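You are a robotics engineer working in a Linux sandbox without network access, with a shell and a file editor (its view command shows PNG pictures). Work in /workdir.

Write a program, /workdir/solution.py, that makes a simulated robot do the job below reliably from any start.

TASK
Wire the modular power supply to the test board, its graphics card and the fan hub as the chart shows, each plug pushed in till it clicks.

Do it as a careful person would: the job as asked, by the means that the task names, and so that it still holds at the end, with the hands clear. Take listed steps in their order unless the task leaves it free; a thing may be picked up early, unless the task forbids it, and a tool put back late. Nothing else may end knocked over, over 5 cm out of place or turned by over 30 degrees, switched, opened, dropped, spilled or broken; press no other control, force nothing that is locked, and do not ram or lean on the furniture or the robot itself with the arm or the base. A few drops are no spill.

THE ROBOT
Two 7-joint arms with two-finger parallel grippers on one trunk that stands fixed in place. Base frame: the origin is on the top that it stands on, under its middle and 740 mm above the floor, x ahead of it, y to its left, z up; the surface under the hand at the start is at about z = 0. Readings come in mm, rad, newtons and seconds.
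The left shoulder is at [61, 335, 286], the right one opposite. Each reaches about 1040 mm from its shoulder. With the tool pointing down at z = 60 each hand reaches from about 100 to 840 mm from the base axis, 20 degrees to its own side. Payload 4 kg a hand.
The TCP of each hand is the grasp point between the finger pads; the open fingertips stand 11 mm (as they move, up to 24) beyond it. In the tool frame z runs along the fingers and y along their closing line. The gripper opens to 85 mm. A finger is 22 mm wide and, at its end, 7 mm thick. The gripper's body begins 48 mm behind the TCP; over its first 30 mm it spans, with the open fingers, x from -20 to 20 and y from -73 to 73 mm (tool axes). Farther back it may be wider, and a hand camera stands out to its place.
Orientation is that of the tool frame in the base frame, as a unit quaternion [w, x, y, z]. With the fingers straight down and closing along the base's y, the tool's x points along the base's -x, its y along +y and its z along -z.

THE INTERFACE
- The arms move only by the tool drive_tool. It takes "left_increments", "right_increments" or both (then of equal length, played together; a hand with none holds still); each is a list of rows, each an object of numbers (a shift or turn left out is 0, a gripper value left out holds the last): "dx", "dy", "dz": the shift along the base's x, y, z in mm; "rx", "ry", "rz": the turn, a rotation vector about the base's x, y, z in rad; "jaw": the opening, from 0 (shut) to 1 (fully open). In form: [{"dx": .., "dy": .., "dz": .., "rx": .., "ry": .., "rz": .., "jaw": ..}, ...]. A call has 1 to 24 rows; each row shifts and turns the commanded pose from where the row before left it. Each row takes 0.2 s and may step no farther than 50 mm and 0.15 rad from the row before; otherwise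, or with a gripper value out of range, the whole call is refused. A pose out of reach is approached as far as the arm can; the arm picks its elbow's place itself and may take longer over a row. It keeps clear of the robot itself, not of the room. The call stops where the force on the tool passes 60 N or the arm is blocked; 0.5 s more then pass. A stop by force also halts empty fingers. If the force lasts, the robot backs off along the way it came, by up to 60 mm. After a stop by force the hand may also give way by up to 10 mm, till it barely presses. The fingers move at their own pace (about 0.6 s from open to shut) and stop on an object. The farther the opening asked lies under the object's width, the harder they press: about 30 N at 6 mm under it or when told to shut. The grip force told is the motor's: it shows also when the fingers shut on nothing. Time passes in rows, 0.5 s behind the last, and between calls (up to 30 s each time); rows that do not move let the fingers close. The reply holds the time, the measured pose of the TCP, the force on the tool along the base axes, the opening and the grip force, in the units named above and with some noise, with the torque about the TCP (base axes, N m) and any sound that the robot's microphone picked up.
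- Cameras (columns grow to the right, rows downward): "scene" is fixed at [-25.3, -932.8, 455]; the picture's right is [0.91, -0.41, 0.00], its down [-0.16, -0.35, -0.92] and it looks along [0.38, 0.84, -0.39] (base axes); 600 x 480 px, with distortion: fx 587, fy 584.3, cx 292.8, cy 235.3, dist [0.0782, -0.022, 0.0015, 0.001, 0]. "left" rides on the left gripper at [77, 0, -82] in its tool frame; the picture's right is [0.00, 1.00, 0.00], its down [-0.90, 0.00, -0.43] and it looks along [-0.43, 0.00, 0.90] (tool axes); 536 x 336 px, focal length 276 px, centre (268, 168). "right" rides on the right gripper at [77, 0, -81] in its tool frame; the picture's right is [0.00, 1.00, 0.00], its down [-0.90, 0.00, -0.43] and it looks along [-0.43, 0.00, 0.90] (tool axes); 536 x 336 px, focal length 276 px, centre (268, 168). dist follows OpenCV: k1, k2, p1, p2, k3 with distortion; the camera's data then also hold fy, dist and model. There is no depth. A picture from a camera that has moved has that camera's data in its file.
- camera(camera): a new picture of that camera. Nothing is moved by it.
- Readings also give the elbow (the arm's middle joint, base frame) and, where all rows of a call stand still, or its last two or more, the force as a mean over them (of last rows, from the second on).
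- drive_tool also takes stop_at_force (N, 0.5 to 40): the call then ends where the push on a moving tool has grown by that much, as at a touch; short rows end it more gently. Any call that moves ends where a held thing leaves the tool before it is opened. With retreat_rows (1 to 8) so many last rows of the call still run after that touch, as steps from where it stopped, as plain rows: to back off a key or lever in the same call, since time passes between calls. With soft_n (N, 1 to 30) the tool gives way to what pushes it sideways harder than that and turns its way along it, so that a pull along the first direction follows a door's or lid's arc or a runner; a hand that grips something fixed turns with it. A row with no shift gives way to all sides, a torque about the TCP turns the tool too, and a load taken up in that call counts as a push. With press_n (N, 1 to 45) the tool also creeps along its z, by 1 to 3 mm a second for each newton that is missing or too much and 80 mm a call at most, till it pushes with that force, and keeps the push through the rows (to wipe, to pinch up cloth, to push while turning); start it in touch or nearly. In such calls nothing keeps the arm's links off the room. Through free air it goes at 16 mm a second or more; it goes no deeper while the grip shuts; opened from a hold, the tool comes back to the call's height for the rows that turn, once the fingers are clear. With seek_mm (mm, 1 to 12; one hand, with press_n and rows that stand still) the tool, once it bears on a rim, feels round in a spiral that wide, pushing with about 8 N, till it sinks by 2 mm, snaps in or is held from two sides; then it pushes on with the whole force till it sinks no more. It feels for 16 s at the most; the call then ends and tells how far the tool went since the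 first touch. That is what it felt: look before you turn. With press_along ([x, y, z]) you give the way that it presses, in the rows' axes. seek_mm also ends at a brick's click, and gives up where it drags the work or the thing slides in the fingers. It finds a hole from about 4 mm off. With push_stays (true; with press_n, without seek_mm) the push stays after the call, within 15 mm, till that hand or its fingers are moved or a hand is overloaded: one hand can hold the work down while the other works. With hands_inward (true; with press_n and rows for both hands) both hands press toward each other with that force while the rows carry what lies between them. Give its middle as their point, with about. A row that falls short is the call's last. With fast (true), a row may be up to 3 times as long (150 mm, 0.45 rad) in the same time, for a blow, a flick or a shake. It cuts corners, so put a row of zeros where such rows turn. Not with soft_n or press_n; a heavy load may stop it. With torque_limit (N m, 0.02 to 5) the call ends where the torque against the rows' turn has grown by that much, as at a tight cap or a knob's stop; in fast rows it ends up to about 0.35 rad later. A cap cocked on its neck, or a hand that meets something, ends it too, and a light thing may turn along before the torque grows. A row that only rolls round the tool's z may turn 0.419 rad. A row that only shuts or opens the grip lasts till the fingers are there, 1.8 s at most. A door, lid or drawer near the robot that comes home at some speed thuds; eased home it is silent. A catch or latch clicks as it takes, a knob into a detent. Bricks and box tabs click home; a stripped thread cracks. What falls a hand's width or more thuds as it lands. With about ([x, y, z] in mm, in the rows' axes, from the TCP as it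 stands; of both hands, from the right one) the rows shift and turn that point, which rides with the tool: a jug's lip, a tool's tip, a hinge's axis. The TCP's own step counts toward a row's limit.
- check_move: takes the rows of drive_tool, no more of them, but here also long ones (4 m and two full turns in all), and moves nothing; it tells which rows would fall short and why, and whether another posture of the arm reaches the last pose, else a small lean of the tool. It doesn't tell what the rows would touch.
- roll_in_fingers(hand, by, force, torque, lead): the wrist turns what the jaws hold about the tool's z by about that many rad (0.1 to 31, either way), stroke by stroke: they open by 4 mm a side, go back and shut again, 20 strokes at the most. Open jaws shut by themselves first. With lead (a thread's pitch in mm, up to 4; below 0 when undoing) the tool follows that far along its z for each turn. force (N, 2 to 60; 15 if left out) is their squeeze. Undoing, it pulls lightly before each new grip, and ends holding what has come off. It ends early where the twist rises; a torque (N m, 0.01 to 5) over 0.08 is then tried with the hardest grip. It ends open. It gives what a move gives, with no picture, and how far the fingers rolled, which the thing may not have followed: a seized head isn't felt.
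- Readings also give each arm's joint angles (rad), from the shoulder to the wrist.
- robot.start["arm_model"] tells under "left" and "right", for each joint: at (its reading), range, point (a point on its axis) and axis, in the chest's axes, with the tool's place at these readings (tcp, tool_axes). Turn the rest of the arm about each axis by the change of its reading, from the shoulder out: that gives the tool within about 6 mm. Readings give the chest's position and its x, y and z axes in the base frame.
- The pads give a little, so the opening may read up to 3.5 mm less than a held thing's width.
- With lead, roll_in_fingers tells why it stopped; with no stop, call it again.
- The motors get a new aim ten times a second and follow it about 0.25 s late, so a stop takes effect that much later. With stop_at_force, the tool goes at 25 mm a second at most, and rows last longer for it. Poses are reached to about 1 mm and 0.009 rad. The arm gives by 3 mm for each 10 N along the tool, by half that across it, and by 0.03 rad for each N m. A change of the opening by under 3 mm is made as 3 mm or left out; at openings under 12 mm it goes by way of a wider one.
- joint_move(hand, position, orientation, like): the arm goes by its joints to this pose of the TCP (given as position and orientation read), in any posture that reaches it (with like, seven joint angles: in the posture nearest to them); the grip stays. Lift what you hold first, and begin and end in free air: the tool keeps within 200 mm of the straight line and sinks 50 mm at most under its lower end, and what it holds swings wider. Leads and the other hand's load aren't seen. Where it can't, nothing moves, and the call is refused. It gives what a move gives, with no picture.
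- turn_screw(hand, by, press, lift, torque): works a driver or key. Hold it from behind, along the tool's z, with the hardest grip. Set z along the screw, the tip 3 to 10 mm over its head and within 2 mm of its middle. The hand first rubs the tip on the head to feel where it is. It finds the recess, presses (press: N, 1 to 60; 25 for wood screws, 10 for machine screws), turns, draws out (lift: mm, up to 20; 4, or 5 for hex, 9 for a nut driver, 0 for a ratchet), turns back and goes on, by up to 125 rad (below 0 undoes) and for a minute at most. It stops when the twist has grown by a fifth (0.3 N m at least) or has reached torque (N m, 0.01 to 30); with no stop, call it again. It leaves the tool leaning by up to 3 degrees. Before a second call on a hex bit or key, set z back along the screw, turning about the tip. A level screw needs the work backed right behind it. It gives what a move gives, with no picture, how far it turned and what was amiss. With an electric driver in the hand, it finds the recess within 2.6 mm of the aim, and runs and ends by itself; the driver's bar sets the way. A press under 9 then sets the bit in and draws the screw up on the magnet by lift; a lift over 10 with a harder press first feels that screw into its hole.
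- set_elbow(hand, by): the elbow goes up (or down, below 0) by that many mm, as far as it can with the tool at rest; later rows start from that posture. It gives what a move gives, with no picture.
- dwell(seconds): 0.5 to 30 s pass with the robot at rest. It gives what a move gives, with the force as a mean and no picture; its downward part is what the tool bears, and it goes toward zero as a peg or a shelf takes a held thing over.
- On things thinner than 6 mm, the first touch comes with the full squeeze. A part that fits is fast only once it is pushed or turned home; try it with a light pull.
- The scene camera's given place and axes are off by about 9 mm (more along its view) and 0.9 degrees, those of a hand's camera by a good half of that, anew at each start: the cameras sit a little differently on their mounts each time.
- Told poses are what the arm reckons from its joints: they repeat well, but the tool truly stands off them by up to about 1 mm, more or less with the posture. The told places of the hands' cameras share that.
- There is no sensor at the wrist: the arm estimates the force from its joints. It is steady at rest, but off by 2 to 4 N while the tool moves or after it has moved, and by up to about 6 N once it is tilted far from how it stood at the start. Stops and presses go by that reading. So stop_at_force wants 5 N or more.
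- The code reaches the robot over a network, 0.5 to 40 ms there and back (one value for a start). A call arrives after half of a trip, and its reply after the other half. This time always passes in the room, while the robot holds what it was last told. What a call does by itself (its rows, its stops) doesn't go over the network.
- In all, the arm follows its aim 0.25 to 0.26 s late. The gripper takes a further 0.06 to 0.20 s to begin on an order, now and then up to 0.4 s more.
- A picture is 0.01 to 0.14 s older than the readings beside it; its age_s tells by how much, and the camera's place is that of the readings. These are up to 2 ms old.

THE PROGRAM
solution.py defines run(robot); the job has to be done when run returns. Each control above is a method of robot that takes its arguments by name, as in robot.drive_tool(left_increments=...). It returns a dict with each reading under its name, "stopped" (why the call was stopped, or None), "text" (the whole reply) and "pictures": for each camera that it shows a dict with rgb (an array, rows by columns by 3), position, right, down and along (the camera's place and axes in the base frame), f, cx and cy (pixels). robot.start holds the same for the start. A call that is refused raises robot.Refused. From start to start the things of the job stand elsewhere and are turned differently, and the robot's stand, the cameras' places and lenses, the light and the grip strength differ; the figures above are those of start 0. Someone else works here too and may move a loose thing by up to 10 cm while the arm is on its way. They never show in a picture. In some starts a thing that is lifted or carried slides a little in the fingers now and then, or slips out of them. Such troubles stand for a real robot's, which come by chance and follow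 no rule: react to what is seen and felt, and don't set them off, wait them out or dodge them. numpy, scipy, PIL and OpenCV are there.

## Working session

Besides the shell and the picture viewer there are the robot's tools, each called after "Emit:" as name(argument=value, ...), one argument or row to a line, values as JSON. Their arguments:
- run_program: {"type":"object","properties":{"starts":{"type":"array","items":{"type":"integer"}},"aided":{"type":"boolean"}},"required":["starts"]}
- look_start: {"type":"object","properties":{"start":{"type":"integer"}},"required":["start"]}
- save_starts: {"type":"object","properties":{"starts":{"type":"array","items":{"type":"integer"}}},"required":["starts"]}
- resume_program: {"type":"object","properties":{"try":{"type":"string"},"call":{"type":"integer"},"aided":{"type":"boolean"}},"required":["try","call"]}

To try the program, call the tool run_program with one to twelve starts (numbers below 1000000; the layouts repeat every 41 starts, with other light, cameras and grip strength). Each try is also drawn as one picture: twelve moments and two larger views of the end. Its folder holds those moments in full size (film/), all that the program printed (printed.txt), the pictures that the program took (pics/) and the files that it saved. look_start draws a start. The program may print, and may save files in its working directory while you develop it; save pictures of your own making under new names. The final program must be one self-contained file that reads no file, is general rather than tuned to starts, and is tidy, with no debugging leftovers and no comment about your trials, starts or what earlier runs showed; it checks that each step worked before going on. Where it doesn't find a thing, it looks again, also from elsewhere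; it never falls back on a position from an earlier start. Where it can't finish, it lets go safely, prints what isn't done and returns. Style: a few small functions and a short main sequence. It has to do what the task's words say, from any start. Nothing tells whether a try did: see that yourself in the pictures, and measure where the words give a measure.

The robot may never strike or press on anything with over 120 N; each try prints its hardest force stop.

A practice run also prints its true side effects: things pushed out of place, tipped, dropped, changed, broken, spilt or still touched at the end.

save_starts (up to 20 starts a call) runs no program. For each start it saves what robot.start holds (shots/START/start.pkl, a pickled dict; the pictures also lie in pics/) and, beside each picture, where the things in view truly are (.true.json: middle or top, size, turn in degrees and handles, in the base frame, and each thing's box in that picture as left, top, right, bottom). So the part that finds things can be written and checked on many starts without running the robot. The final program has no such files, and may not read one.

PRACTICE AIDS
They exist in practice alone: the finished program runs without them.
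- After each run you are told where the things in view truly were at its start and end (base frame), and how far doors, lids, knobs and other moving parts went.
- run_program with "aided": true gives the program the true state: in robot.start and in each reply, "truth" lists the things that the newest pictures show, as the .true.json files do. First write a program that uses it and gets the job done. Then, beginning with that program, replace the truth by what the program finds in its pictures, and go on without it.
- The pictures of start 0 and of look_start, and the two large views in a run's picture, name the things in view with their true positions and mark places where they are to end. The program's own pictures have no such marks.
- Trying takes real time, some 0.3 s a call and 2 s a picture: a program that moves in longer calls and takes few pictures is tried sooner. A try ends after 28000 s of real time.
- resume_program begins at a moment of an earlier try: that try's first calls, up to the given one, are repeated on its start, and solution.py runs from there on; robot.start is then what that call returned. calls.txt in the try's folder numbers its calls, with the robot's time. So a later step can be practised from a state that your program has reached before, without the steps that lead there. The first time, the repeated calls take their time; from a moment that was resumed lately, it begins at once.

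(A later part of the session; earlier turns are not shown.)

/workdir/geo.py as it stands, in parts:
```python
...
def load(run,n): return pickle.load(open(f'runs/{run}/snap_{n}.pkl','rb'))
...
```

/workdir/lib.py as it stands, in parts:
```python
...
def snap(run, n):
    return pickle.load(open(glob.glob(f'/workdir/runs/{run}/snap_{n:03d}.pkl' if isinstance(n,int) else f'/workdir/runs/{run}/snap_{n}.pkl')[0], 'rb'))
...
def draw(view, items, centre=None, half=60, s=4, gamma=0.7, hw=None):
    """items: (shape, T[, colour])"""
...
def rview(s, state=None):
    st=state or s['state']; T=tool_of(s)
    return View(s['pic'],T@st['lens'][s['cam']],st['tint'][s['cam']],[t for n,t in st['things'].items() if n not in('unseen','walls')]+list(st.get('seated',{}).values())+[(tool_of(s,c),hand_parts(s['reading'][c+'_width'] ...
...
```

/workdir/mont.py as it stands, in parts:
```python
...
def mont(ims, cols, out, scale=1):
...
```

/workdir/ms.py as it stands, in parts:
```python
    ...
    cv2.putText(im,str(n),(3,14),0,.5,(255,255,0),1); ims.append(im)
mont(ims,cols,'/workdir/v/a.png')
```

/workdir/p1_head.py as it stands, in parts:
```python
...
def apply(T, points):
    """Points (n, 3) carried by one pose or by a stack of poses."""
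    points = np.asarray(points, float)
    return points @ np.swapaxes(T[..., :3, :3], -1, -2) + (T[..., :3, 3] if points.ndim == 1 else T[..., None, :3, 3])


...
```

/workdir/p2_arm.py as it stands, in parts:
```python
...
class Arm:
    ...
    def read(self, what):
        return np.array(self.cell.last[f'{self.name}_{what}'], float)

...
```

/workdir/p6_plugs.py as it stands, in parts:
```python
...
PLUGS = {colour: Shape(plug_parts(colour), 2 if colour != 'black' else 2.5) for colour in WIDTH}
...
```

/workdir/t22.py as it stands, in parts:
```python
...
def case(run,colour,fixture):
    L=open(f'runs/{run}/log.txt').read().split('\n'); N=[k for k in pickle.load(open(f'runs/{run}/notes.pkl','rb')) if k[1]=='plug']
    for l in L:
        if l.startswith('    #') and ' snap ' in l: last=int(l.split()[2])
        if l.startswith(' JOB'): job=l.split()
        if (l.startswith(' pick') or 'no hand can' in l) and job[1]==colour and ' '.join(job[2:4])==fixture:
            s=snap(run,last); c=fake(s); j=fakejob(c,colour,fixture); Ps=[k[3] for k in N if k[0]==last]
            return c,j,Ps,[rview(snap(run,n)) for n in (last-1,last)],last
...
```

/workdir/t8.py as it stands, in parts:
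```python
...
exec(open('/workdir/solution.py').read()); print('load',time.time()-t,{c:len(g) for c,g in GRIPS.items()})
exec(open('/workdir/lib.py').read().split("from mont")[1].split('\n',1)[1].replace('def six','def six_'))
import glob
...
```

```bash
cd /workdir && cat > lg2.sh <<'E'
#!/bin/bash
grep -E '^ (pick|depth|laid|JOB|handover|hop|wedge)|^  (ready|in sock)|^[a-zA-Z]|'"'pop" runs/$1/log.txt | sed -E 's/^  ready [a-z]+ \[[^]]*\] \[[^]]*\] +\| truth-est/  rdy/; s/ z \[.*//; s/^ +(#[0-9]+).*pop.*/ POP\1/; s/ +/ /g; s/(pick [a-z]+ [a-z]+ [a-z]+ -?[0-9]+ -?[0-9]+) \[.*\]/\1/; s/(handover [0-9]+) .*/\1/; s/(hop .*) \[.*/\1/; s/ yaw / y/; s/ tilt / t/' | awk '/^ JOB/{printf "\n"; next} {printf "%s |", substr($0,1,70)}'; echo
E
for s in 3 9; do echo == $s; ./lg2.sh 019_start$s; done
```

```text
== 3
bench [461.9 -92.8 0. 0. 0. 0.9] [0.32 0.46] |
 pick socket right body 0 -14 39 | rdy [1.2 1.4 3.2] y0.0 t83 | hop 0 0 -0.1 -0.1 | hop 0 1.8 -0.2 0.4 | hop 0 -1.8 0.2 0.2 | rdy [-6.9 1.7 2.2] y0.0 t85 | hop 0 0 -0.4 -0.2 | hop 0 3.2 -0.3 -0.3 | hop 0 -3.2 -0.2 0.1 | hop 1.6 0 -0.2 0.0 | hop -1.6 0 -0.5 -0.6 | rdy [28.6 3.8 -2.9] y2.0 t98 | hop 0 0 -26.0 -25.7 | hop 1.5 2 -25.6 -25.4 | hop -1.5 -2 -25.5 -25.5 | hop 1.5 -2 -25.9 -25.8 | hop -1.5 2 -25.8 -25.6 |bla-p: the plug did not find the socket |
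 in socket? -0.72 [-0. 0.4 -1.3 -0.5 4.9 0.1] | pick socket right body 10 -17 23 | rdy [ 1.1 1.8 -0. ] y0.0 t95 | hop 0 0 1.0 1.9 | depth 9.1 True |ok bla-p |
 pick table right body 0 -6 96 |bla-t: the plug must be taken anew | laid [ 317.5 -256.8 28.5 -28.5 11.7 -46.3] |
 in socket? -0.52 [-1. -0.3 1.4 -0.1 2.8 0.1] | pick table left body 10 -10 109 |bla-t: the plug must be taken anew | POP#403 | laid [ 415.7 -268. 20.5 10.1 -8.2 -25.2] |
 in socket? -0.67 [ 0.6 0.6 0.7 -0. -2.6 -0. ] | pick socket left body 60 -20 73 | rdy [ 1.5 -0.1 2.2] y270.0 t4 | hop 0 0 -4.7 -2.5 | hop 0 1.8 -5.2 -2.8 | hop 0 -1.8 -3.2 0.6 | rdy [-29.8 -1.5 -11.4] y-89.0 t24 | hop 0 0 8.4 18.4 | depth -100 False | wedge [11.1 24.2] False |bla-t: the plug did not click |
 pick socket right body -10 -12 53 | rdy [ 9. -0.3 -1.3] y1.0 t88 | hop 0 0 -3.2 -3.2 | hop 0 1.8 -3.3 -3.3 | hop 0 -1.8 -3.3 -3.3 | rdy [12.4 -0.2 -2.3] y3.0 t84 | hop 0 0 -7.3 -7.3 | hop 0 3.2 -6.6 -6.6 | hop 0 -3.2 -5.8 -5.8 | hop 1.6 0 -5.5 -5.5 | hop -1.6 0 -5.3 -5.3 | rdy [13.8 0.8 -2.7] y2.0 t89 | hop 0 0 -7.9 -7.9 | hop 1.5 2 -6.7 -6.7 | hop -1.5 -2 -6.5 -6.5 | hop 1.5 -2 -6.8 -6.8 | POP#699 | hop -1.5 2 -9.8 -9.8 |blu-p: the plug did not find the socket | laid [ 326.5 -303.1 14.2 -6.4 -3.2 6.4] |
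 in socket? -0.84 [0.4 1.3 0.7 0.1 2.8 0.4] | pick socket left body -10 -12 42 | rdy [-1. 1.1 -0.3] y0.0 t87 | hop 0 0 1.2 5.2 | depth 9.2 True |ok blu-p |
 pick socket right body 40 -14 61 |blu-f: the jaws missed the plug |
 in socket? -0.88 [-1.8 -1.1 -0.4 0.5 0.4 0.7] | pick socket right body 50 -21 64 |blu-f: the jaws missed the plug |
 in socket? -0.89 [-2.3 0.8 -0.3 -1.1 2.7 0.3] | pick socket left body 50 -21 51 | rdy [-4.5 0.7 -0.5] y0.0 t7 | hop 0 0 2.9 6.2 | depth 11.8 True |ok blu-f |
 pick handover left nose 0 13 42 | handover 20 | rdy [-3.8 0.3 -0.5] y1.0 t10 | hop 0 0 -1.7 -1.4 | hop 0 1.8 -2.3 -1.6 | hop 0 -1.8 -2.4 -1.3 | rdy [-9.9 1.2 7.8] y1.0 t22 | hop 0 0 -6.3 -100 | hop 0 3.2 5.6 8.3 | depth 8.5 False | wedge [ 5.2 13.7] False |whi-t: the plug did not click |
 in socket? -0.76 [-9.7 -0.1 -0.1 -0.4 -1.7 -0.7] | pick handover right flat 10 10 65 | handover 20 | rdy [ 0. -0.3 -0.4] y1.0 t1 | hop 0 0 2.1 4.9 | depth 9.7 True |ok whi-t |
whi-p: no loose white plug was found |
whi-p: no loose white plug was found |
whi-p: no loose white plug was found |
 pick handover left nose 0 13 76 | handover 19 | rdy [-2.4 1.4 2.1] y180.0 t2 | hop 0 0 3.0 3.6 | depth 9.8 True |ok red-t |
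 pick table left body -180 -11 131 |red-p: the plug must be taken anew | laid [ 341.6 341.1 17.3 -86. -103.7 55.2] |
 in socket? -0.87 [ 0.2 0.7 -0.2 -0.3 2.6 0.9] | pick lead left lead 30 -50 101 | handover 31 | rdy [1.5 1.2 1. ] y-2.0 t88 | hop 0 0 -0.8 0.8 | hop 0 1.8 0.0 3.9 | depth 7.6 True |ok red-p |
== 9
bench [ 419.5 -194.8 0. 0. 0. -0.3] [0.27 0.51] |
 pick socket left body -10 -11 52 | rdy [1.1 0.6 0.7] y0.0 t87 | hop 0 0 -5.2 -5.2 | hop 0 1.8 -5.3 -4.9 | hop 0 -1.8 -4.8 -4.8 | rdy [9.2 1. 4.4] y-2.0 t92 | hop 0 0 -4.8 -4.8 | hop 0 3.2 -4.6 -4.7 | hop 0 -3.2 -4.6 -4.5 | hop 1.6 0 -4.8 -4.7 | hop -1.6 0 -4.6 -4.5 | rdy [ 4. 1.2 -0.9] y-1.0 t94 | hop 0 0 -6.4 -6.0 | hop 1.5 2 -6.7 -6.3 | hop -1.5 -2 -6.4 -6.3 | hop 1.5 -2 -6.5 -6.3 | hop -1.5 2 -6.3 -5.9 |bla-p: the plug did not find the socket | laid [ 388.3 -387.8 26.5 -41.1 6.3 19. ] |
 in socket? -0.69 [-0.4 0.3 -0.4 -0.3 1.6 -0.6] | pick socket right body 0 -14 52 | rdy [ 0.6 -0.9 1.9] y0.0 t88 | hop 0 0 -1.2 2.4 | depth 7.8 True |ok bla-p |
 pick table left body 10 -7 100 |bla-t: the plug must be taken anew | laid [ 351.1 -347.4 39.1 -41.2 -16.5 9.9] |
 in socket? -0.59 [-1.3 0.5 1.2 -0.4 2.6 -0.2] | pick socket left body 60 -20 74 |bla-t: the left arm did not get there: None |
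 in socket? -0.5 [ 0.1 0.7 1.5 -0.5 4.8 -0.1] | pick socket left body 70 -19 81 |bla-t: something is in the way of the left hand |
 pick socket right body -10 -12 51 | rdy [ 6.7 -1.3 -1. ] y-1.0 t90 | hop 0 0 -6.1 -6.0 | hop 0 1.8 -6.0 -5.9 | hop 0 -1.8 -5.9 -5.9 | rdy [12. -0.2 -2.7] y1.0 t91 | hop 0 0 -6.7 -7.1 | hop 0 3.2 -7.3 -7.7 | hop 0 -3.2 -7.6 -7.6 | hop 1.6 0 -7.5 -7.7 | hop -1.6 0 -7.4 -7.3 | rdy [ 14. -1.1 -19.1] y5.0 t92 | hop 0 0 -100 -100 | hop 1.5 2 -100 -100 | hop -1.5 -2 -100 -100 | hop 1.5 -2 -100 -100 | hop -1.5 2 -100 -100 |blu-p: the plug did not find the socket | laid [ 379.8 -397.9 31.8 20. 5.1 12.3] |
 in socket? -0.91 [-0.2 1.8 0.4 -0.5 2.7 0.4] | pick socket right body -10 -12 52 | rdy [ 0.8 -1.1 0.2] y0.0 t89 | hop 0 0 -2.7 5.3 | depth 6.5 False | wedge [ 7.5 20.3] False |blu-p: the plug did not click |
 in socket? 0.05 [-0.2 0.9 -0.2 -0.1 -4. 2. ] | pick socket left body 0 -16 17 | rdy [0.2 0.5 1.4] y-1.0 t93 | hop 0 0 1.2 3.8 | depth 8.9 True |ok blu-p |
 pick handover right nose 0 13 66 | handover 22 | rdy [ 1.2 0.2 -1.4] y1.0 t1 | hop 0 0 2.3 4.3 | depth 9.7 True |ok blu-f |
whi-t: no loose white plug was found |
 pick handover right nose 0 13 61 | handover 23 | rdy [-2. 0.3 0.7] y-1.0 t2 | hop 0 0 2.9 4.2 | depth 10.0 True |ok whi-t |
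 pick socket left body -20 -7 60 | rdy [-1. 0.6 3.4] y-2.0 t81 | hop 0 0 1.8 2.7 | depth 3.3 False | wedge [-4.6 -0.9] False |whi-p: the plug did not click |
 in socket? 0.99 [-6.5 0.4 -0.2 -0.2 -4.7 0.4] | pick socket right body -10 -11 11 | rdy [1.2 1.1 0.1] y-1.0 t88 | hop 0 0 0.7 0.7 | hop 0 1.8 -3.0 -2.8 | hop 0 -1.8 5.9 6.0 | depth 6.5 False | wedge [11.8 22.2] False |whi-p: the plug did not click |
 in socket? 0.92 [ 0.2 1.3 -0.7 0.4 -0.1 -0.1] | pick socket right body -20 -8 21 |whi-p: the jaws missed the plug |
 pick socket right body 70 -24 68 |red-t: something is in the way of the right hand |
 in socket? -0.84 [-0.6 -0.1 -0.6 -0.1 -0.8 0.2] | pick handover left nose 0 13 70 | handover 20 | rdy [-1.9 0.1 0.2] y181.0 t1 | hop 0 0 4.2 7.5 | depth 7.5 True |ok red-t |
 pick lead right lead 0 -63 108 |red-p: the plug must be taken anew | laid [321.9 234.3 18.1 23.8 -1.9 95.1] |
 in socket? -0.89 [ 0.1 -1.7 0.2 0.6 -1.6 1.4] | pick lead left lead 0 -43 101 | handover 25 | rdy [-0.6 -0.5 -3.1] y180.0 t90 | hop 0 0 0.4 0.3 | hop 0 1.8 0.3 0.3 | hop 0 -1.8 -0.4 -0.3 | rdy [12.4 1.2 -1.4] y183.0 t99 | hop 0 0 -11.7 -11.7 | hop 0 3.2 -11.5 -11.6 | hop 0 -3.2 -11.6 -11.6 | hop 1.6 0 -11.5 -11.6 | hop -1.6 0 -11.6 -11.5 | rdy [11.9 -1.6 -6.5] y185.0 t102 | hop 0 0 -4.1 -4.1 | hop 1.5 2 -100 -100 | hop -1.5 -2 -100 -100 | hop 1.5 -2 -100 -100 | hop -1.5 2 5.2 5.5 | depth 5.8 False | wedge [28.1 35.8] False |red-p: the plug did not click |
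 in socket? -0.81 [0.7 0.6 0.1 0.2 0. 0.3] | pick handover right nose -140 26 52 | handover 33 | rdy [ 6.2 -0.8 -1.1] y0.0 t87 | hop 0 0 -4.4 -4.3 | hop 0 1.8 -4.3 -4.2 | hop 0 -1.8 -4.1 -1.5 | rdy [22.1 0.9 -8.6] y2.0 t86 | hop 0 0 -100 -100 | hop 0 3.2 -100 -100 | hop 0 -3.2 -100 -100 | hop 1.6 0 -100 -100 | hop -1.6 0 -100 -100 | rdy [20.6 3.9 -9.5] y1.0 t85 | hop 0 0 -100 -100 | hop 1.5 2 -100 -100 | hop -1.5 -2 -100 -100 | hop 1.5 -2 -100 -100 | hop -1.5 2 -100 -100 |red-p: the plug did not find the socket |
```

```bash
cd /workdir && for s in 10 17; do echo == $s; ./lg2.sh 019_start$s; done
```

```text
== 10
bench [ 510.7 -143.3 0. 0. 0. 0.3] [0.42 0.46] |
 pick socket right body 0 -14 32 | rdy [ 3.3 -2.4 0. ] y1.0 t88 | hop 0 0 -0.6 0.8 | hop 0 1.8 -3.0 -2.8 | hop 0 -1.8 -1.0 -0.2 | rdy [-1.6 -3.3 2. ] y1.0 t96 | hop 0 0 1.1 2.6 | depth 6.1 False | wedge [0.4 5.2] True |ok bla-p |
 pick socket left body 60 -21 56 | rdy [-6.9 1.7 2.4] y-89.0 t13 | hop 0 0 3.0 4.0 | depth 7.4 False | wedge [ 5.1 19.1] False |bla-t: the plug did not click |
bla-t: the left arm did not get there: stopped (left hand): the arm wa |
 in socket? -0.48 [-1.8 0.6 2. 0.1 1.5 -0.1] |bla-t: no hand can get at the black plug |
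 pick socket right body 0 -14 44 | rdy [ 6.3 -0.3 -2.9] y1.0 t92 | hop 0 0 -2.7 -2.7 | hop 0 1.8 -2.7 -2.7 | hop 0 -1.8 -2.8 -2.8 | rdy [ 9.9 -0.1 1. ] y-1.0 t90 | hop 0 0 -1.7 -1.7 | POP#416 | hop 0 3.2 -9.4 -9.4 | hop 0 -3.2 -9.1 -9.1 | hop 1.6 0 -9.1 -9.1 | hop -1.6 0 -7.0 -7.0 | rdy [12.1 1.6 -1.7] y3.0 t88 | hop 0 0 -9.5 -9.5 | hop 1.5 2 -9.6 -9.6 | hop -1.5 -2 -9.5 -9.5 | hop 1.5 -2 -9.3 -9.3 | hop -1.5 2 -9.6 -9.6 |blu-p: the plug did not find the socket | laid [ 333.4 -284.7 14.1 7.6 13.3 -32.8] |
 in socket? -0.88 [ 0.8 1. 1. -0.6 5.3 -0.4] | pick socket left body 10 -18 32 | rdy [0.3 0.5 0.7] y0.0 t90 | hop 0 0 1.1 2.7 | depth 7.8 True |ok blu-p |
 pick socket left body 50 -21 44 | rdy [ 1.4 -0.1 0.5] y0.0 t2 | hop 0 0 1.8 1.9 | depth 8.6 True |ok blu-f |
 pick handover left nose 0 13 48 | handover 20 | rdy [-2.8 1.5 4.5] y1.0 t7 | hop 0 0 0.7 0.8 | hop 0 1.8 0.5 4.5 | depth 9.4 True |ok whi-t |
 pick socket left body 0 -14 57 | rdy [ 0.7 -0.1 3. ] y-1.0 t84 | hop 0 0 2.7 3.3 | depth 7.3 False | wedge [-0.6 6.3] False |whi-p: the plug did not click |
 in socket? 0.87 [-5.6 0.2 1.1 -0.3 -4.5 1. ] | pick socket right body 0 -14 11 | rdy [ 0. -0.9 0.7] y-2.0 t89 | hop 0 0 1.3 2.4 | depth 4.1 False | wedge [-1.7 3. ] False |whi-p: the plug did not click |
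 in socket? 0.89 [-6.8 0.7 -0.2 0.1 -5.2 -0.3] | pick socket right body -10 -11 15 | rdy [ 8.2 -1.7 -3.6] y0.0 t91 | hop 0 0 -6.3 -5.9 | hop 0 1.8 -5.6 -5.5 | hop 0 -1.8 -5.5 -5.5 | rdy [ 9.5 -2.7 -8.9] y3.0 t96 | hop 0 0 -100 -100 | hop 0 3.2 -100 -100 | hop 0 -3.2 -100 -100 | hop 1.6 0 -100 -100 | hop -1.6 0 -100 -100 | rdy [ -1.4 -4.1 -11.4] y4.0 t49 | hop 0 0 -100 -100 | hop 1.5 2 -100 -100 | hop -1.5 -2 -100 -100 | hop 1.5 -2 -100 -100 | hop -1.5 2 -100 -100 |whi-p: the plug did not find the socket | laid [187.7 151. 17.3 -1.4 -12.7 -77.2] |
 pick handover left nose 0 13 72 | handover 21 |red-t: the left arm did not get there: None | laid [406.3 275.1 16.8 -64.3 8.7 128.3] |
 in socket? -0.89 [-0.2 -1.3 0.2 0.6 -1. -0. ] | pick socket left body 120 -24 56 |red-t: the plug is no longer there |
 in socket? -0.9 [ 0.1 -0.1 -0.1 -0.7 1.6 -0.1] | pick handover left nose 20 7 73 | handover 18 | rdy [ 1.6 1.9 -4.4] y179.0 t3 | hop 0 0 -0.3 3.3 | depth 7.7 True |ok red-t |
 pick lead right lead 30 -64 93 | handover 19 | rdy [-1.4 1. 0.5] y-1.0 t87 | hop 0 0 1.5 2.7 | depth 5.0 False | wedge [0.8 5.5] False |ok red-p |
== 17
bench [ 515.9 -142.7 0. 0. 0. 0.6] [0.28 0.54] |
 pick socket left body 0 -14 30 | rdy [-0.6 -2. 2.9] y-1.0 t88 | hop 0 0 0.6 0.6 | hop 0 1.8 0.0 2.7 | depth 6.0 False | wedge [-0.7 1.3] False |ok bla-p |
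 pick socket left body 60 -20 53 | rdy [ 1. 0.8 -1.1] y-90.0 t1 | hop 0 0 -3.5 -3.7 | hop 0 1.8 -3.7 -3.2 | hop 0 -1.8 -3.2 -3.3 | rdy [-3.6 0.4 -3.8] y267.0 t3 | hop 0 0 -3.2 -2.4 | hop 0 3.2 -1.9 -0.8 | hop 0 -3.2 6.7 6.6 | depth 6.9 False | wedge [11.2 24.4] False |bla-t: the plug did not click |
 in socket? -0.56 [-8.4 0. -1.1 0.3 2.4 0.1] | pick socket left body 70 -22 79 |bla-t: the jaws missed the plug |
 in socket? -0.56 [-1.3 0.6 1.8 0.2 3.3 -0.4] |bla-t: no loose black plug was found |
 pick socket right body 0 -14 46 | rdy [ 1.2 1.2 -1.3] y0.0 t87 | hop 0 0 -1.2 -1.2 | hop 0 1.8 0.8 2.2 | depth 8.0 True |ok blu-p |
 pick socket left body 50 -21 46 | rdy [ 0.1 -1. 1.6] y0.0 t4 | hop 0 0 0.8 1.9 | depth 3.9 False | wedge [11.4 25. ] False |blu-f: the plug did not click |
 in socket? -0.88 [-2.1 -0.8 0.1 -1.1 2.3 1.2] |blu-f: no loose blue plug was found |
 in socket? -0.71 [-1. -1. -0.1 -0.2 -2.5 1.1] |blu-f: no loose blue plug was found |
 pick handover right nose 10 11 52 | handover 21 | rdy [-3.8 -1. -3.2] y0.0 t2 | hop 0 0 -2.6 -2.5 | hop 0 1.8 -3.0 -3.0 | hop 0 -1.8 -1.8 0.7 | rdy [-3.5 -0. -0.5] y2.0 t13 | hop 0 0 3.1 3.2 | depth 4.7 False | wedge [-5.4 -1.9] False |whi-t: the plug did not click |
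 in socket? -0.78 [-0.8 0.6 -0.4 -0.1 -1.3 -0.4] | pick handover left flat 10 10 81 |whi-t: something is in the way of the left hand |
 in socket? -0.8 [-5.7 0.6 -1. -0.4 3.1 0.3] | pick handover right nose 30 4 82 | handover 22 | rdy [ 8.7 1.3 -10.9] y24.0 t3 | hop 0 0 4.3 4.3 |whi-t: the plug slipped out of the fingers |
whi-p: no loose white plug was found |
whi-p: no loose white plug was found |
whi-p: no loose white plug was found |
 pick handover left nose 0 13 63 | handover 19 | rdy [ 0.9 -0.6 1.3] y179.0 t1 | hop 0 0 1.3 3.4 | depth 7.9 True |ok red-t |
 pick handover right nose 150 5 111 |red-p: the plug must be taken anew | laid [176.2 260.3 33.1 -67.9 -37.5 95.1] |
 in socket? -0.78 [-0.6 0.3 -0.5 0.6 -1.7 -0.4] | pick handover right flat 20 8 98 | handover 25 | rdy [-3.4 2.4 -4.1] y0.0 t88 | hop 0 0 2.3 3.9 | depth 10.0 True |ok red-p |
```

```bash
cd /workdir && cat seg.sh; grep -n "JOB" runs/019_start3/log.txt | head -30; awk '/JOB blue power supply 0/,/hop 0 1.8/' runs/019_start3/log.txt | grep -v option | sed -n '/ pick/,$p' | cut -c1-210
```

```text
#!/bin/bash
# seg.sh run "pattern" occurrence before after
n=$(grep -n -- "$2" runs/$1/log.txt | sed -n "${3}p" | cut -d: -f1)
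sed -n "$((n-$4)),$((n+$5))p" runs/$1/log.txt | sed -E "s/, 'press_along': \[[^]]*\]//; s/stopped in row ([0-9]+) \((left|right) hand\): /STOP\1 /; s/the force on the tool changed by as much as was asked.*/touch/; s/^ +//; s/, /,/g; s/ T \[[^]]*\]//; s/'//g" | cut -c1-${6:-150}
25: JOB black power supply 0
265: JOB black power supply 1
380: JOB black test board 0
476: JOB black test board 1
564: JOB black test board 2
718: JOB blue power supply 0
960: JOB blue power supply 1
1069: JOB blue fan hub 0
1142: JOB blue fan hub 1
1217: JOB blue fan hub 2
1318: JOB white test board 0
1516: JOB white test board 1
1670: JOB white power supply 0
1883: JOB white power supply 1
2130: JOB white power supply 2
2392: JOB red test board 0
2528: JOB red power supply 0
2598: JOB red power supply 1
 pick socket right body -10 -12 [ 293.8 -400.2    5.5   -0.1   -2.3   21.7] 53
    #568 dr r 924.4 [324.6, -376.0, 78.5] F [2.7, 0.2, -0.8] T [0.06, 0.44, -0.22] w 36.5 0.0   
    #569 jm r 926.2 [338.7, -398.5, 215.8] e 0.4 q [2.2, -0.7, 2.1, 1.8, 0.4, 1.6, 2.1] dq 0.1 F [1.5, 0.1, -2.0] w 36.5  
    #570 jm r 928.0 [328.2, -397.7, 226.2] e 0.6 q [2.1, -0.5, 2.1, 1.8, 0.3, 1.5, 1.7] dq 0.09 F [1.5, 0.5, -1.6] w 36.5  
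    #571 jm r 929.9 [318.0, -396.3, 231.5] e 0.6 q [2.0, -0.4, 2.0, 1.9, 0.3, 1.3, 1.3] dq 0.07 F [1.1, 0.2, -0.4] w 36.5  
    #572 jm r 931.8 [307.1, -397.1, 230.9] e 0.5 q [1.9, -0.2, 2.0, 2.0, 0.2, 1.2, 0.9] dq 0.1 F [2.2, 0.5, -0.1] w 36.5  
    #573 jm r 933.6 [295.6, -399.7, 223.5] e 0.6 q [1.7, -0.1, 2.0, 2.1, 0.1, 1.1, 0.5] dq 0.13 F [2.4, 0.5, -0.6] w 36.5  
    #574 jm r 935.9 [289.8, -401.9, 87.0] e 0.6 q [2.3, -0.5, 2.4, 2.4, 0.6, 0.6, -0.0] dq 0.13 F [1.3, 0.6, -1.0] w 36.5  
    #575 dr r 936.8 [285.6, -402.7, 58.0] F [2.0, 0.1, 0.1] T [0.08, 0.43, -0.15] w 36.5 0.1   
    #576 snap 86 right
  refit blue [ 293.5 -399.8    5.5] [22 -2  0] [-0.2  0.5  0.   0.7  0.3 -0.1] [0.37 0.66] | truth-est [-0.2  0.2 -0. ] yaw 22.0 tilt 90 z [0.0, 14.0]
    #577 dr r 938.1 [283.9, -404.1, 43.3] F [0.4, 0.1, 0.1] T [0.07, 0.17, -0.15] w 36.5 0.1   
    #578 dr r 939.9 [282.4, -405.0, 28.6] F [1.3, -1.0, -0.3] T [0.2, 0.25, -0.18] w 36.5 0.1 {'stop_at_force': 8}  
    #579 dr r 941.0 [282.3, -404.9, 28.6] F [0.7, -0.4, -0.5] T [-0.06, 0.23, -0.28] w 22.8 36.9   
    #580 dr r 942.1 [281.9, -404.6, 53.6] F [0.9, 0.4, -0.6] T [-0.04, 0.44, -0.19] w 22.8 36.6   
    #581 jm r 944.6 [282.0, -404.9, 147.9] e 0.4 q [1.9, -0.4, 1.9, 2.3, 0.6, 0.9, -0.0] dq 0.09 F [1.5, -0.6, -1.0] w 22.8  
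    #582 REFUSED joint_move it found no way there; nothing moved
    #583 dr r 948.8 [299.6, -313.6, 148.6] F [1.4, -1.5, -1.1] T [0.23, 0.3, -0.16] w 22.8 36.9 {'stop_at_force': 18}  
    #584 REFUSED joint_move it found no way there; nothing moved
    #585 dr r 953.0 [316.7, -223.6, 147.9] F [1.3, -0.1, -1.3] T [0.06, 0.43, -0.29] w 22.8 37.0 {'stop_at_force': 18}  
    #586 REFUSED joint_move it found no way there; nothing moved
    #587 dr r 957.3 [335.1, -132.8, 148.8] F [1.0, -0.3, -0.7] T [0.07, 0.29, -0.12] w 22.8 37.0 {'stop_at_force': 18}  
    #588 REFUSED joint_move it found no way there; nothing moved
    #589 dr r 961.6 [333.9, -133.9, 53.8] F [2.0, -0.2, -0.2] T [0.1, 0.32, -0.08] w 22.8 36.9 {'stop_at_force': 18}  
    #590 jm l 964.3 [432.8, 400.4, 429.1] e 0.6 q [0.9, -0.3, 0.5, 1.9, 0.7, 1.2, 2.6] dq 0.03 F [0.2, -0.1, -0.7] w 66.9  
    #591 jm l 966.8 [562.5, 273.8, 455.5] e 0.1 q [0.8, -0.1, 0.4, 2.0, 1.1, 0.6, 2.5] dq 0.02 F [0.6, -0.8, -2.4] w 66.9  
    #592 jm l 969.2 [551.6, 80.6, 351.2] e 0.3 q [0.6, 0.1, 0.2, 2.1, 1.5, -0.0, 2.4] dq 0.01 F [-0.7, 0.6, 0.5] w 66.9  
    #593 jm l 971.6 [357.9, -16.8, 207.8] e 0.3 q [0.4, 0.3, -0.0, 2.2, 1.9, -0.6, 2.3] dq 0.02 F [0.4, 0.8, -0.2] w 66.9  
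    #594 jm l 973.6 [358.9, -33.1, 135.0] e 0.6 q [0.5, 0.5, -0.0, 2.2, 1.5, -0.6, 2.7] dq 0.04 F [2.4, 1.9, 0.1] w 66.9  
    #595 snap 87 left
    #596 snap 88 right
    #597 snap 89 left
  sockets [ 0. -0. -0.] [-0.5 -0.6 -0.8]
  refit blue [ 344.8 -134.2   29.4] [-2  4  1] [-0.5 -0.7 -1.2  0.7  3.6 -1.4] [ 0.18 -0.39] | truth-est [ 0.8 -0.   0.3] yaw -1.0 tilt 88 z [24.0, 39.0]
  off [-33.3  -1.5  -0.6   0.6   3.7  -1.6]
    #598 dr r 976.3 [347.5, -132.5, 54.1] F [1.9, -0.4, -0.8] T [-0.06, 0.36, -0.22] w 22.8 36.5   
    #599 snap 90 right
    #600 snap 91 left
  sockets [ 0. -0. -0.] [-0.6 -0.8 -0.9]
  refit blue [ 346.8 -132.6   31.1] [-1 -3  0] [-13.   -0.1   1.    0.3  -3.1  -0.3] [0.39 0.48] | truth-est [13.  -0.3 -1.1] yaw 1.0 tilt 91 z [25.0, 40.0]
  off [-31.3   0.2   1.1   0.5  -2.9  -0.4]
    #601 dr r 978.9 [362.5, -132.8, 54.0] F [-9.3, -0.7, 4.8] T [0.05, 0.33, -0.35] w 22.8 36.5   
    #602 snap 92 right
    #603 snap 93 left
  sockets [-0. -0. -0.] [-0.7  0.1 -0.4]
  refit blue [ 361.  -133.1   31.8] [ 0 -3  0] [ 0.7  0.   0.7 -0.4 -3.5  0. ] [0.3  0.35] | truth-est [12.8  0.1 -1.8] yaw 1.0 tilt 88 z [25.0, 40.0]
  off [-17.1  -0.3   1.8  -0.3  -2.6   0.5]
    #604 dr r 981.3 [367.2, -132.5, 53.6] F [-11.1, -1.0, 9.5] T [-0.02, 0.43, -0.26] w 22.8 36.7   {'heard': 'snap'}
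  ready blue [ 364.8 -132.7   31.5] [0 0 0] | truth-est [ 9.  -0.3 -1.3] yaw 1.0 tilt 88 z [25.0, 40.0]
    #605 dr r 982.0 [367.6, -132.5, 53.1] F [-12.8, -1.7, 12.6] T [0.01, 0.41, -0.31] w 22.8 36.7   
    #606 dr r 983.4 [368.1, -132.6, 53.0] F [0.9, -0.4, 0.2] T [0.08, 0.4, -0.14] w 22.8 36.7 {'stop_at_force': 6} stopped in row 4 (right hand): the force on the tool changed by as much as was asked; the comma
 hop 0 0 -3.2 -3.2 [0.1 0.9]
    #607 dr r 984.1 [368.3, -132.6, 53.1] F [-8.7, -0.8, 12.3] T [0.06, 0.37, -0.19] w 22.8 37.2   
    #608 dr r 984.8 [368.2, -132.6, 53.0] F [-5.1, -1.2, 10.8] T [0.02, 0.38, -0.18] w 22.8 36.8   
    #609 dr r 985.6 [367.8, -132.7, 52.8] F [-3.0, -1.0, 7.9] T [-0.05, 0.5, -0.28] w 22.8 36.8   
    #610 dr r 987.0 [367.9, -132.7, 53.0] F [0.2, -0.1, 2.5] T [0.0, 0.5, -0.22] w 22.8 35.9 {'stop_at_force': 6} stopped in row 4 (right hand): the force on the tool changed by as much as was asked; the comman
 hop 0 1.8 -3.3 -3.3 [0.  0.9]
```

```bash
cd /workdir && cat > ov.py <<'E'
# ov.py RUN "[snaps]" cols [half] [scale]: crops round the latest refit/plug estimate with overlay
import sys
exec(open('/workdir/lib.py').read())
run=sys.argv[1]; ns=eval(sys.argv[2]); cols=int(sys.argv[3]); half=int(sys.argv[4]) if len(sys.argv)>4 else 60; s=float(sys.argv[5]) if len(sys.argv)>5 else 3
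N=pickle.load(open(f'runs/{run}/notes.pkl','rb')); ims=[]
for n in ns:
    k=next(k for k in N if k[0]>=n and k[1] in('refit','plug')); sn=snap(run,n); v=rview(sn)
    im=draw(v,[(PLUGS[k[2]],k[3])] if len(sys.argv)<=6 else [],apply(k[3],[-3.,0,0]),half,s); cv2.putText(im,str(n),(3,14),0,.5,(255,255,0),1); ims.append(im)
mont(ims,cols,'/workdir/v/a.png')
E
python ov.py 019_start3 "[88,90,92,89,91,93]" 3 60 4
```

```text
(no output)
```

View /workdir/v/a.png

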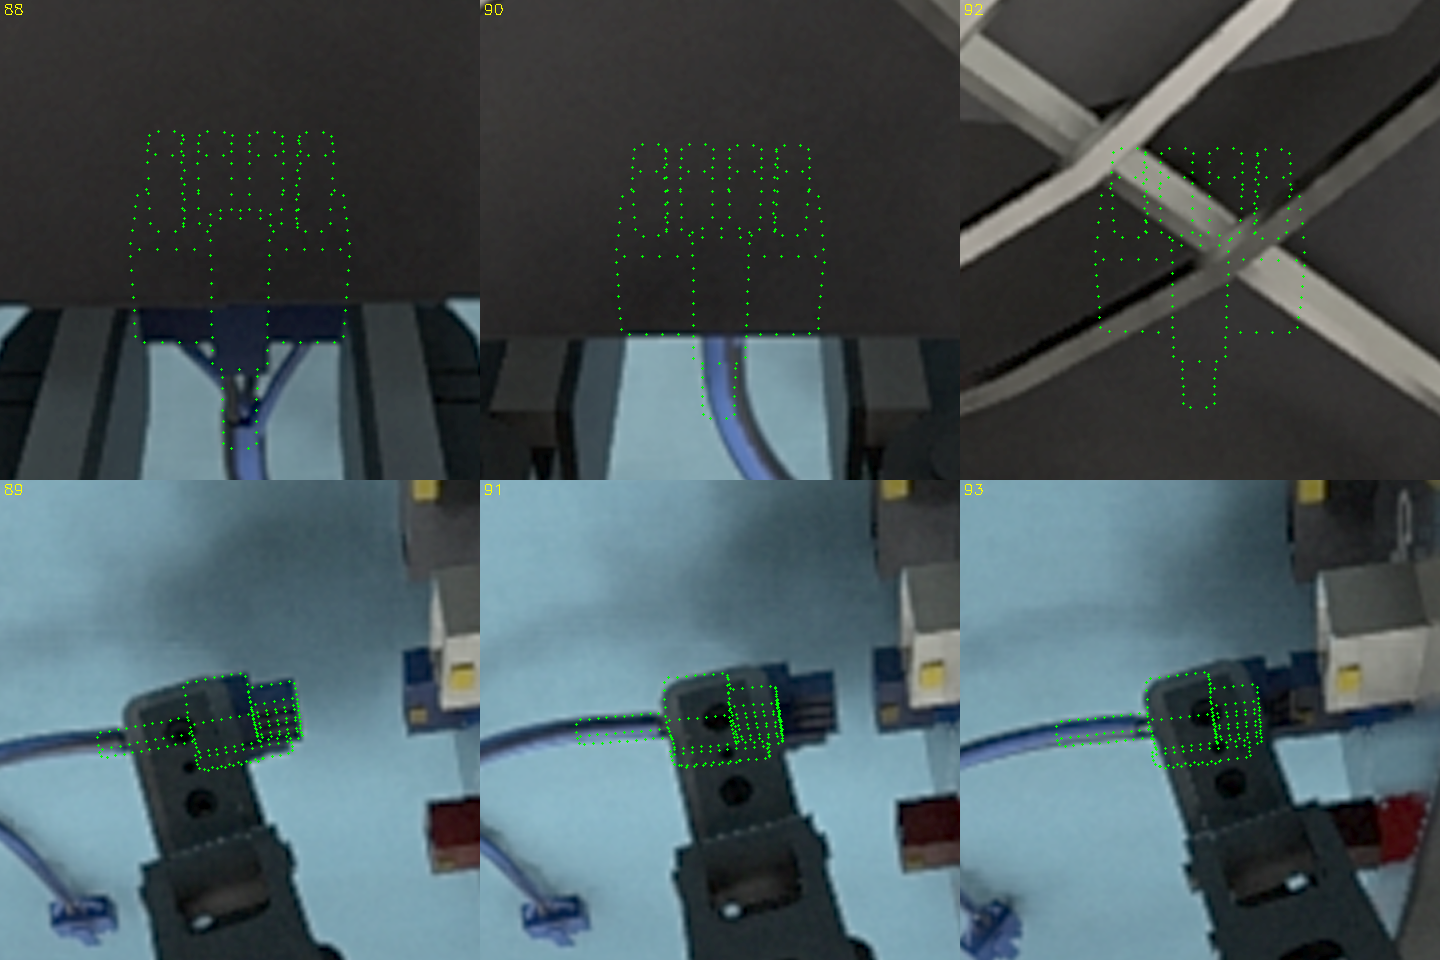

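```bash
cd /workdir && cat > x1.py <<'E'
def run(robot):
    for jaw in (0.25, 0.22, 0.19, 0.15, 0.1, 0.05, 0.02, 0.005, 0, 0.1):
        r = robot.drive_tool(right_increments=[{'jaw': jaw}] * 5)
        print(jaw, r['right_width'], r['right_gripper_force'], r['text'][-200:] if jaw == 0 else '')
E
cp x1.py solution.py; sed -n 578,582p runs/019_start3/calls.txt | cut -c1-200
```

```text
578 939.9 s drive_tool
579 941.0 s drive_tool
580 942.1 s drive_tool
581 944.6 s joint_move
582 948.8 s drive_tool
```

Emit:
resume_program(
  try="019_start10",
  call=75,
)

```text
start 10: the program ran to its end; ended at 146 s after 10 calls; force stops 0; side effects: wire main plug a is still touched; picture: runs/020_start10/film.png
truly, at the start (base frame, mm): twenty-four-pin power lead middle [310.0, -333.0, 6.0]; black twenty-four-pin plug middle [379.0, -256.0, 7.0], turned -66.0 degrees; black twenty-four-pin plug middle [414.0, -334.0, 7.0], turned -66.0 degrees; eight-pin power lead middle [243.0, 220.0, 4.0]; white eight-pin plug middle [350.0, 267.0, 7.0], turned -79.0 degrees; white eight-pin plug middle [360.0, 216.0, 7.0], turned -79.0 degrees; six-pin power lead middle [218.0, 382.0, 4.0]; red six-pin plug middle [327.0, 375.0, 7.0], turned -107.0 degrees; red six-pin plug middle [313.0, 327.0, 7.0], turned -107.0 degrees; four-pin power lead middle [268.0, -455.0, 3.0]; blue four-pin plug middle [363.0, -448.0, 7.0], turned -102.0 degrees; blue four-pin plug middle [352.0, -501.0, 7.0], turned -102.0 degrees; wiring chart middle [605.0, 217.0, 133.0], turned -88.0 degrees
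truly, at the end (base frame, mm): twenty-four-pin power lead middle [284.0, -155.0, 17.0]; black twenty-four-pin plug middle [387.0, -108.0, 32.0], turned -90.0 degrees; black twenty-four-pin plug middle [360.0, -241.0, 7.0], turned -114.0 degrees; eight-pin power lead middle [243.0, 220.0, 4.0]; white eight-pin plug middle [350.0, 267.0, 7.0], turned -79.0 degrees; white eight-pin plug middle [360.0, 216.0, 7.0], turned -79.0 degrees; six-pin power lead middle [218.0, 382.0, 4.0]; red six-pin plug middle [327.0, 375.0, 7.0], turned -107.0 degrees; red six-pin plug middle [313.0, 327.0, 7.0], turned -107.0 degrees; four-pin power lead middle [268.0, -455.0, 3.0]; blue four-pin plug middle [352.0, -501.0, 7.0], turned -102.0 degrees; wiring chart middle [605.0, 217.0, 133.0], turned -88.0 degrees
0.25 52.4 40.5 
0.22 52.4 40.9 
0.19 52.4 40.8 
0.15 52.4 41.2 
0.1 52.4 40.3 
0.05 52.4 41.2 
0.02 52.4 40.9 
0.005 52.4 40.0 
0 52.4 40.8 
right_elbow: [260.9, -199.1, 632.0]
right joints allow a turn about the tool's z of: [3.491, -4.712]
chest position: [-0.0, 0.0, 285.8]
chest axes: [[1.0, 0.0, 0.0], [0.0, 1.0, 0.0], [0.0, 0.0, 1.0]]
0.1 52.4 40.5
```

```bash
cd /workdir && grep -E "#(6[5-9]|7[0-9]|8[0-9]) " runs/019_start10/log.txt | cut -c1-160; sed -n 70,78p runs/019_start10/calls.txt | cut -c1-150
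```

```text
    #65 snap 14 right
    #66 dr r 115.0 [373.8, -256.6, 37.1] F [1.1, 1.4, 0.8] T [-0.06, 0.11, -0.02] w 65.9 0.0   
    #67 dr r 116.6 [373.8, -257.6, 22.1] F [1.0, -0.1, 0.3] T [0.11, 0.29, -0.07] w 65.9 0.1 {'stop_at_force': 8}  
    #68 dr r 118.0 [373.9, -257.6, 22.4] F [1.4, 0.0, -0.2] T [0.07, 0.29, -0.09] w 52.4 40.2   
    #69 dr r 119.1 [373.5, -257.7, 47.5] F [0.1, 0.2, 0.1] T [0.02, -0.09, -0.1] w 52.4 40.4   
    #70 jm r 120.6 [373.9, -257.7, 122.1] e 0.5 q [0.2, 0.3, -0.0, 2.2, 0.0, 0.7, 0.2] dq 0.01 F [1.0, 0.9, -1.4] w 52.4  
    #71 jm r 122.5 [377.2, -181.8, 121.7] e 0.4 q [0.4, 0.4, 0.0, 2.1, -0.0, 0.7, -0.2] dq 0.02 F [0.7, -0.2, 0.1] w 52.4  
    #72 jm r 124.3 [381.5, -106.4, 121.1] e 0.6 q [0.6, 0.4, -0.0, 2.0, -0.0, 0.7, -0.6] dq 0.01 F [0.9, 0.3, -1.5] w 52.4  
    #73 jm r 125.7 [380.9, -107.2, 46.5] e 0.7 q [0.6, 0.6, -0.0, 2.0, -0.0, 0.5, -0.6] dq 0.01 F [-1.0, 0.8, 0.8] w 52.4  
    #74 jm l 128.3 [432.6, 425.4, 421.6] e 0.4 q [0.8, -0.3, 0.5, 1.9, 0.7, 1.1, 2.7] dq 0.01 F [-1.4, 1.9, -1.4] w 85.3  
    #75 jm l 130.7 [573.3, 319.4, 441.4] e 0.3 q [0.6, -0.1, 0.3, 2.0, 1.1, 0.5, 2.6] dq 0.01 F [-2.2, 0.3, -2.2] w 85.3  
    #76 jm l 133.2 [577.7, 130.5, 340.3] e 0.8 q [0.5, 0.1, 0.2, 2.1, 1.5, -0.1, 2.5] dq 0.04 F [-0.2, 0.3, 0.6] w 85.3  
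    #77 jm l 135.6 [392.0, 15.8, 207.1] e 0.5 q [0.3, 0.3, 0.0, 2.2, 1.9, -0.7, 2.3] dq 0.01 F [1.3, -1.2, 2.5] w 85.3  
    #78 jm l 137.5 [394.6, -0.6, 133.7] e 0.3 q [0.4, 0.5, -0.0, 2.2, 1.5, -0.6, 2.7] dq 0.03 F [1.4, -3.0, 3.2] w 85.3  
    #79 snap 15 left
    #80 snap 16 right
    #81 snap 17 left
    #82 dr r 139.8 [395.9, -106.0, 46.5] F [-0.2, 0.3, -0.2] T [0.06, 0.15, -0.06] w 52.4 40.4   
    #83 snap 18 right
    #84 snap 19 left
    #85 dr r 142.1 [403.0, -106.5, 48.0] F [0.4, 0.7, -0.4] T [-0.09, 0.09, 0.06] w 52.4 40.4   
    #86 snap 20 right
    #87 snap 21 left
    #88 dr r 144.5 [400.7, -107.0, 45.1] F [-0.1, 1.3, -0.3] T [-0.09, -0.02, -0.02] w 52.4 40.7   
    #89 dr r 145.2 [401.6, -106.6, 44.2] F [0.7, 0.8, -0.9] T [0.12, 0.2, 0.02] w 52.4 40.3   
70 120.6 s joint_move
71 122.5 s joint_move
72 124.3 s joint_move
73 125.7 s joint_move
74 128.3 s joint_move
75 130.7 s joint_move
76 133.2 s joint_move
77 135.6 s joint_move
78 137.5 s joint_move
```

```bash
cd /workdir && cat > at.sh <<'E'
#!/bin/bash
# at.sh RUN "JOB text" from-pattern [to-pattern] [width]
awk -v j=" JOB $2" 'index($0,j)==1{f=1;next} /^ JOB/{f=0} f' runs/$1/log.txt | grep -v '^  option' | sed -n "/$3/,/${4:-NEVER}/p" | sed -E "s/, 'press_along': \[[^]]*\]//; s/stopped in row ([0-9]+) \((left|right) hand\): /STOP\1 /; s/the force on the tool changed by as much as was asked[^{]*/touch/; s/^ +//; s/, /,/g; s/ T \[[^]]*\]//; s/ q \[[^]]*\]//; s/'//g; s/ +/ /g; s/stop_at_force/saf/" | cut -c1-${5:-150}
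E
chmod +x at.sh; ./at.sh 019_start10 "white power supply 0" sockets "did not click"
```

```text
sockets [-0.4 -0.3 0.3] [0.4 0.8 1.1]
refit white [ 395.4 -106.9 64.1] [1 2 0] [ 0.2 -0.5 0.1 -0.5 2.1 1.2] [0.23 0.07] | truth-est [ 0.3 -0. -0.2] yaw 0.0 tilt 86 z [58.0,74.0]
off [-31.7 0.3 -0. -0.5 2.1 1.3]
#856 dr l 1389.4 [394.4,-107.8,83.8] F [1.2,-1.0,-1.6] w 18.9 40.2 
#857 snap 138 left
#858 snap 139 right
sockets [ 1.9 -0.8 -0.6] [0.3 0.4 1.4]
refit white [ 411.1 -108.2 62.3] [-1 -4 -1] [ 1.7 -0. -1.8 -0.3 -4.2 -0.3] [ 0.22 -0.03] | truth-est [-1. -0.1 2.6] yaw -2.0 tilt 88 z [59.0,74.0]
off [-18.4 -0.2 -0.9 -0.6 -4.1 -0.5]
#859 dr l 1391.7 [401.2,-107.8,86.0] F [0.4,-0.9,-0.3] w 18.9 40.6 
#860 snap 140 left
#861 snap 141 right
sockets [-0.3 -0.4 -1.5] [ 1. 2.4 -0.9]
refit white [ 415.3 -107.8 64.1] [-2 2 0] [-1. 0. 0.7 0.1 2. -1.3] [ 0.2 -0.3] | truth-est [0.4 0.5 0.8] yaw -1.0 tilt 84 z [59.0,76.0]
off [-12. -0.2 1.7 0.1 2. -1.3]
#862 dr l 1394.0 [400.3,-107.4,83.7] F [1.6,0.1,0.2] w 18.9 40.8 
ready white [ 415.1 -107. 62.2] [0 0 0] | truth-est [ 0.7 -0.1 3. ] yaw -1.0 tilt 84 z [59.0,76.0]
#863 dr l 1394.8 [400.5,-108.6,84.0] F [0.3,-0.2,0.4] w 18.9 40.4 
#864 dr l 1397.4 [405.6,-107.5,84.3] F [0.7,-1.1,0.8] w 18.9 40.7 {saf: 6} STOP11 touch
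#865 dr l 1398.9 [406.5,-107.8,84.6] F [-12.2,4.3,5.8] w 18.9 40.8 {press_n: 12} 
hop 0 0 2.7 3.3 [0.3 0.7]
#866 dr l 1400.4 [409.1,-107.8,83.6] F [-19.1,4.7,7.2] w 18.9 40.7 {press_n: 20} 
#867 dr l 1401.9 [411.0,-107.7,82.7] F [-25.6,7.7,7.0] w 18.9 40.7 {press_n: 27} 
depth 7.3 False
#868 dr l 1402.8 [410.7,-107.3,82.2] F [-7.0,-3.9,-4.0] w 18.9 40.6 
#869 dr l 1403.5 [410.3,-107.3,82.1] F [-3.5,-1.9,-2.1] w 18.9 40.7 
#870 dr l 1404.2 [410.2,-107.3,82.0] F [-0.7,-1.9,-2.8] w 18.9 41.0 
#871 dr l 1404.9 [410.2,-107.4,82.0] F [-1.3,0.9,-1.1] w 18.9 40.4 
#872 dr l 1405.8 [411.3,-108.3,83.1] F [0.8,-0.5,-0.6] w 32.4 0.1 
#873 dr l 1406.8 [387.5,-107.5,82.0] F [1.3,-0.2,-0.7] w 32.4 0.0 
#874 dr l 1407.9 [387.2,-107.4,82.3] F [0.4,-0.9,1.2] w 10.0 2.6 
#875 dr l 1408.6 [387.5,-107.3,81.2] F [-5.7,-0.3,2.0] w 10.5 2.9 
#876 dr l 1410.2 [389.0,-107.1,81.3] F [-0.4,-0.2,0.3] w 11.1 5.2 {saf: 6} STOP5 touch
#877 dr l 1411.7 [390.9,-107.1,79.9] F [-19.4,4.0,4.1] w 11.9 18.1 {press_n: 20} 
#878 dr l 1413.2 [391.4,-107.3,79.4] F [-29.1,6.5,5.1] w 12.4 18.9 {press_n: 30} 
#879 dr l 1415.2 [395.9,-107.4,77.0] F [-34.8,6.3,2.0] w 15.1 23.5 {press_n: 38} 
#880 dr l 1416.8 [396.9,-107.6,76.6] F [-44.0,8.9,4.6] w 15.7 25.6 {press_n: 45} 
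wedge [-0.6 6.3] False
#881 dr l 1417.5 [396.3,-106.3,77.7] F [-18.2,-2.4,-5.1] w 15.7 25.0 
#882 dr l 1418.2 [396.0,-106.3,77.7] F [-8.8,-2.9,0.1] w 15.7 25.0 
#883 dr l 1418.9 [395.7,-105.9,78.4] F [-5.8,-2.5,0.4] w 15.1 24.0 
#884 dr l 1419.6 [394.5,-106.2,78.6] F [-3.5,-0.8,0.5] w 14.3 20.8 
#885 dr l 1420.7 [396.4,-105.6,79.5] F [1.2,-1.8,0.2] w 33.2 0.1 
whi-p: the plug did not click
```

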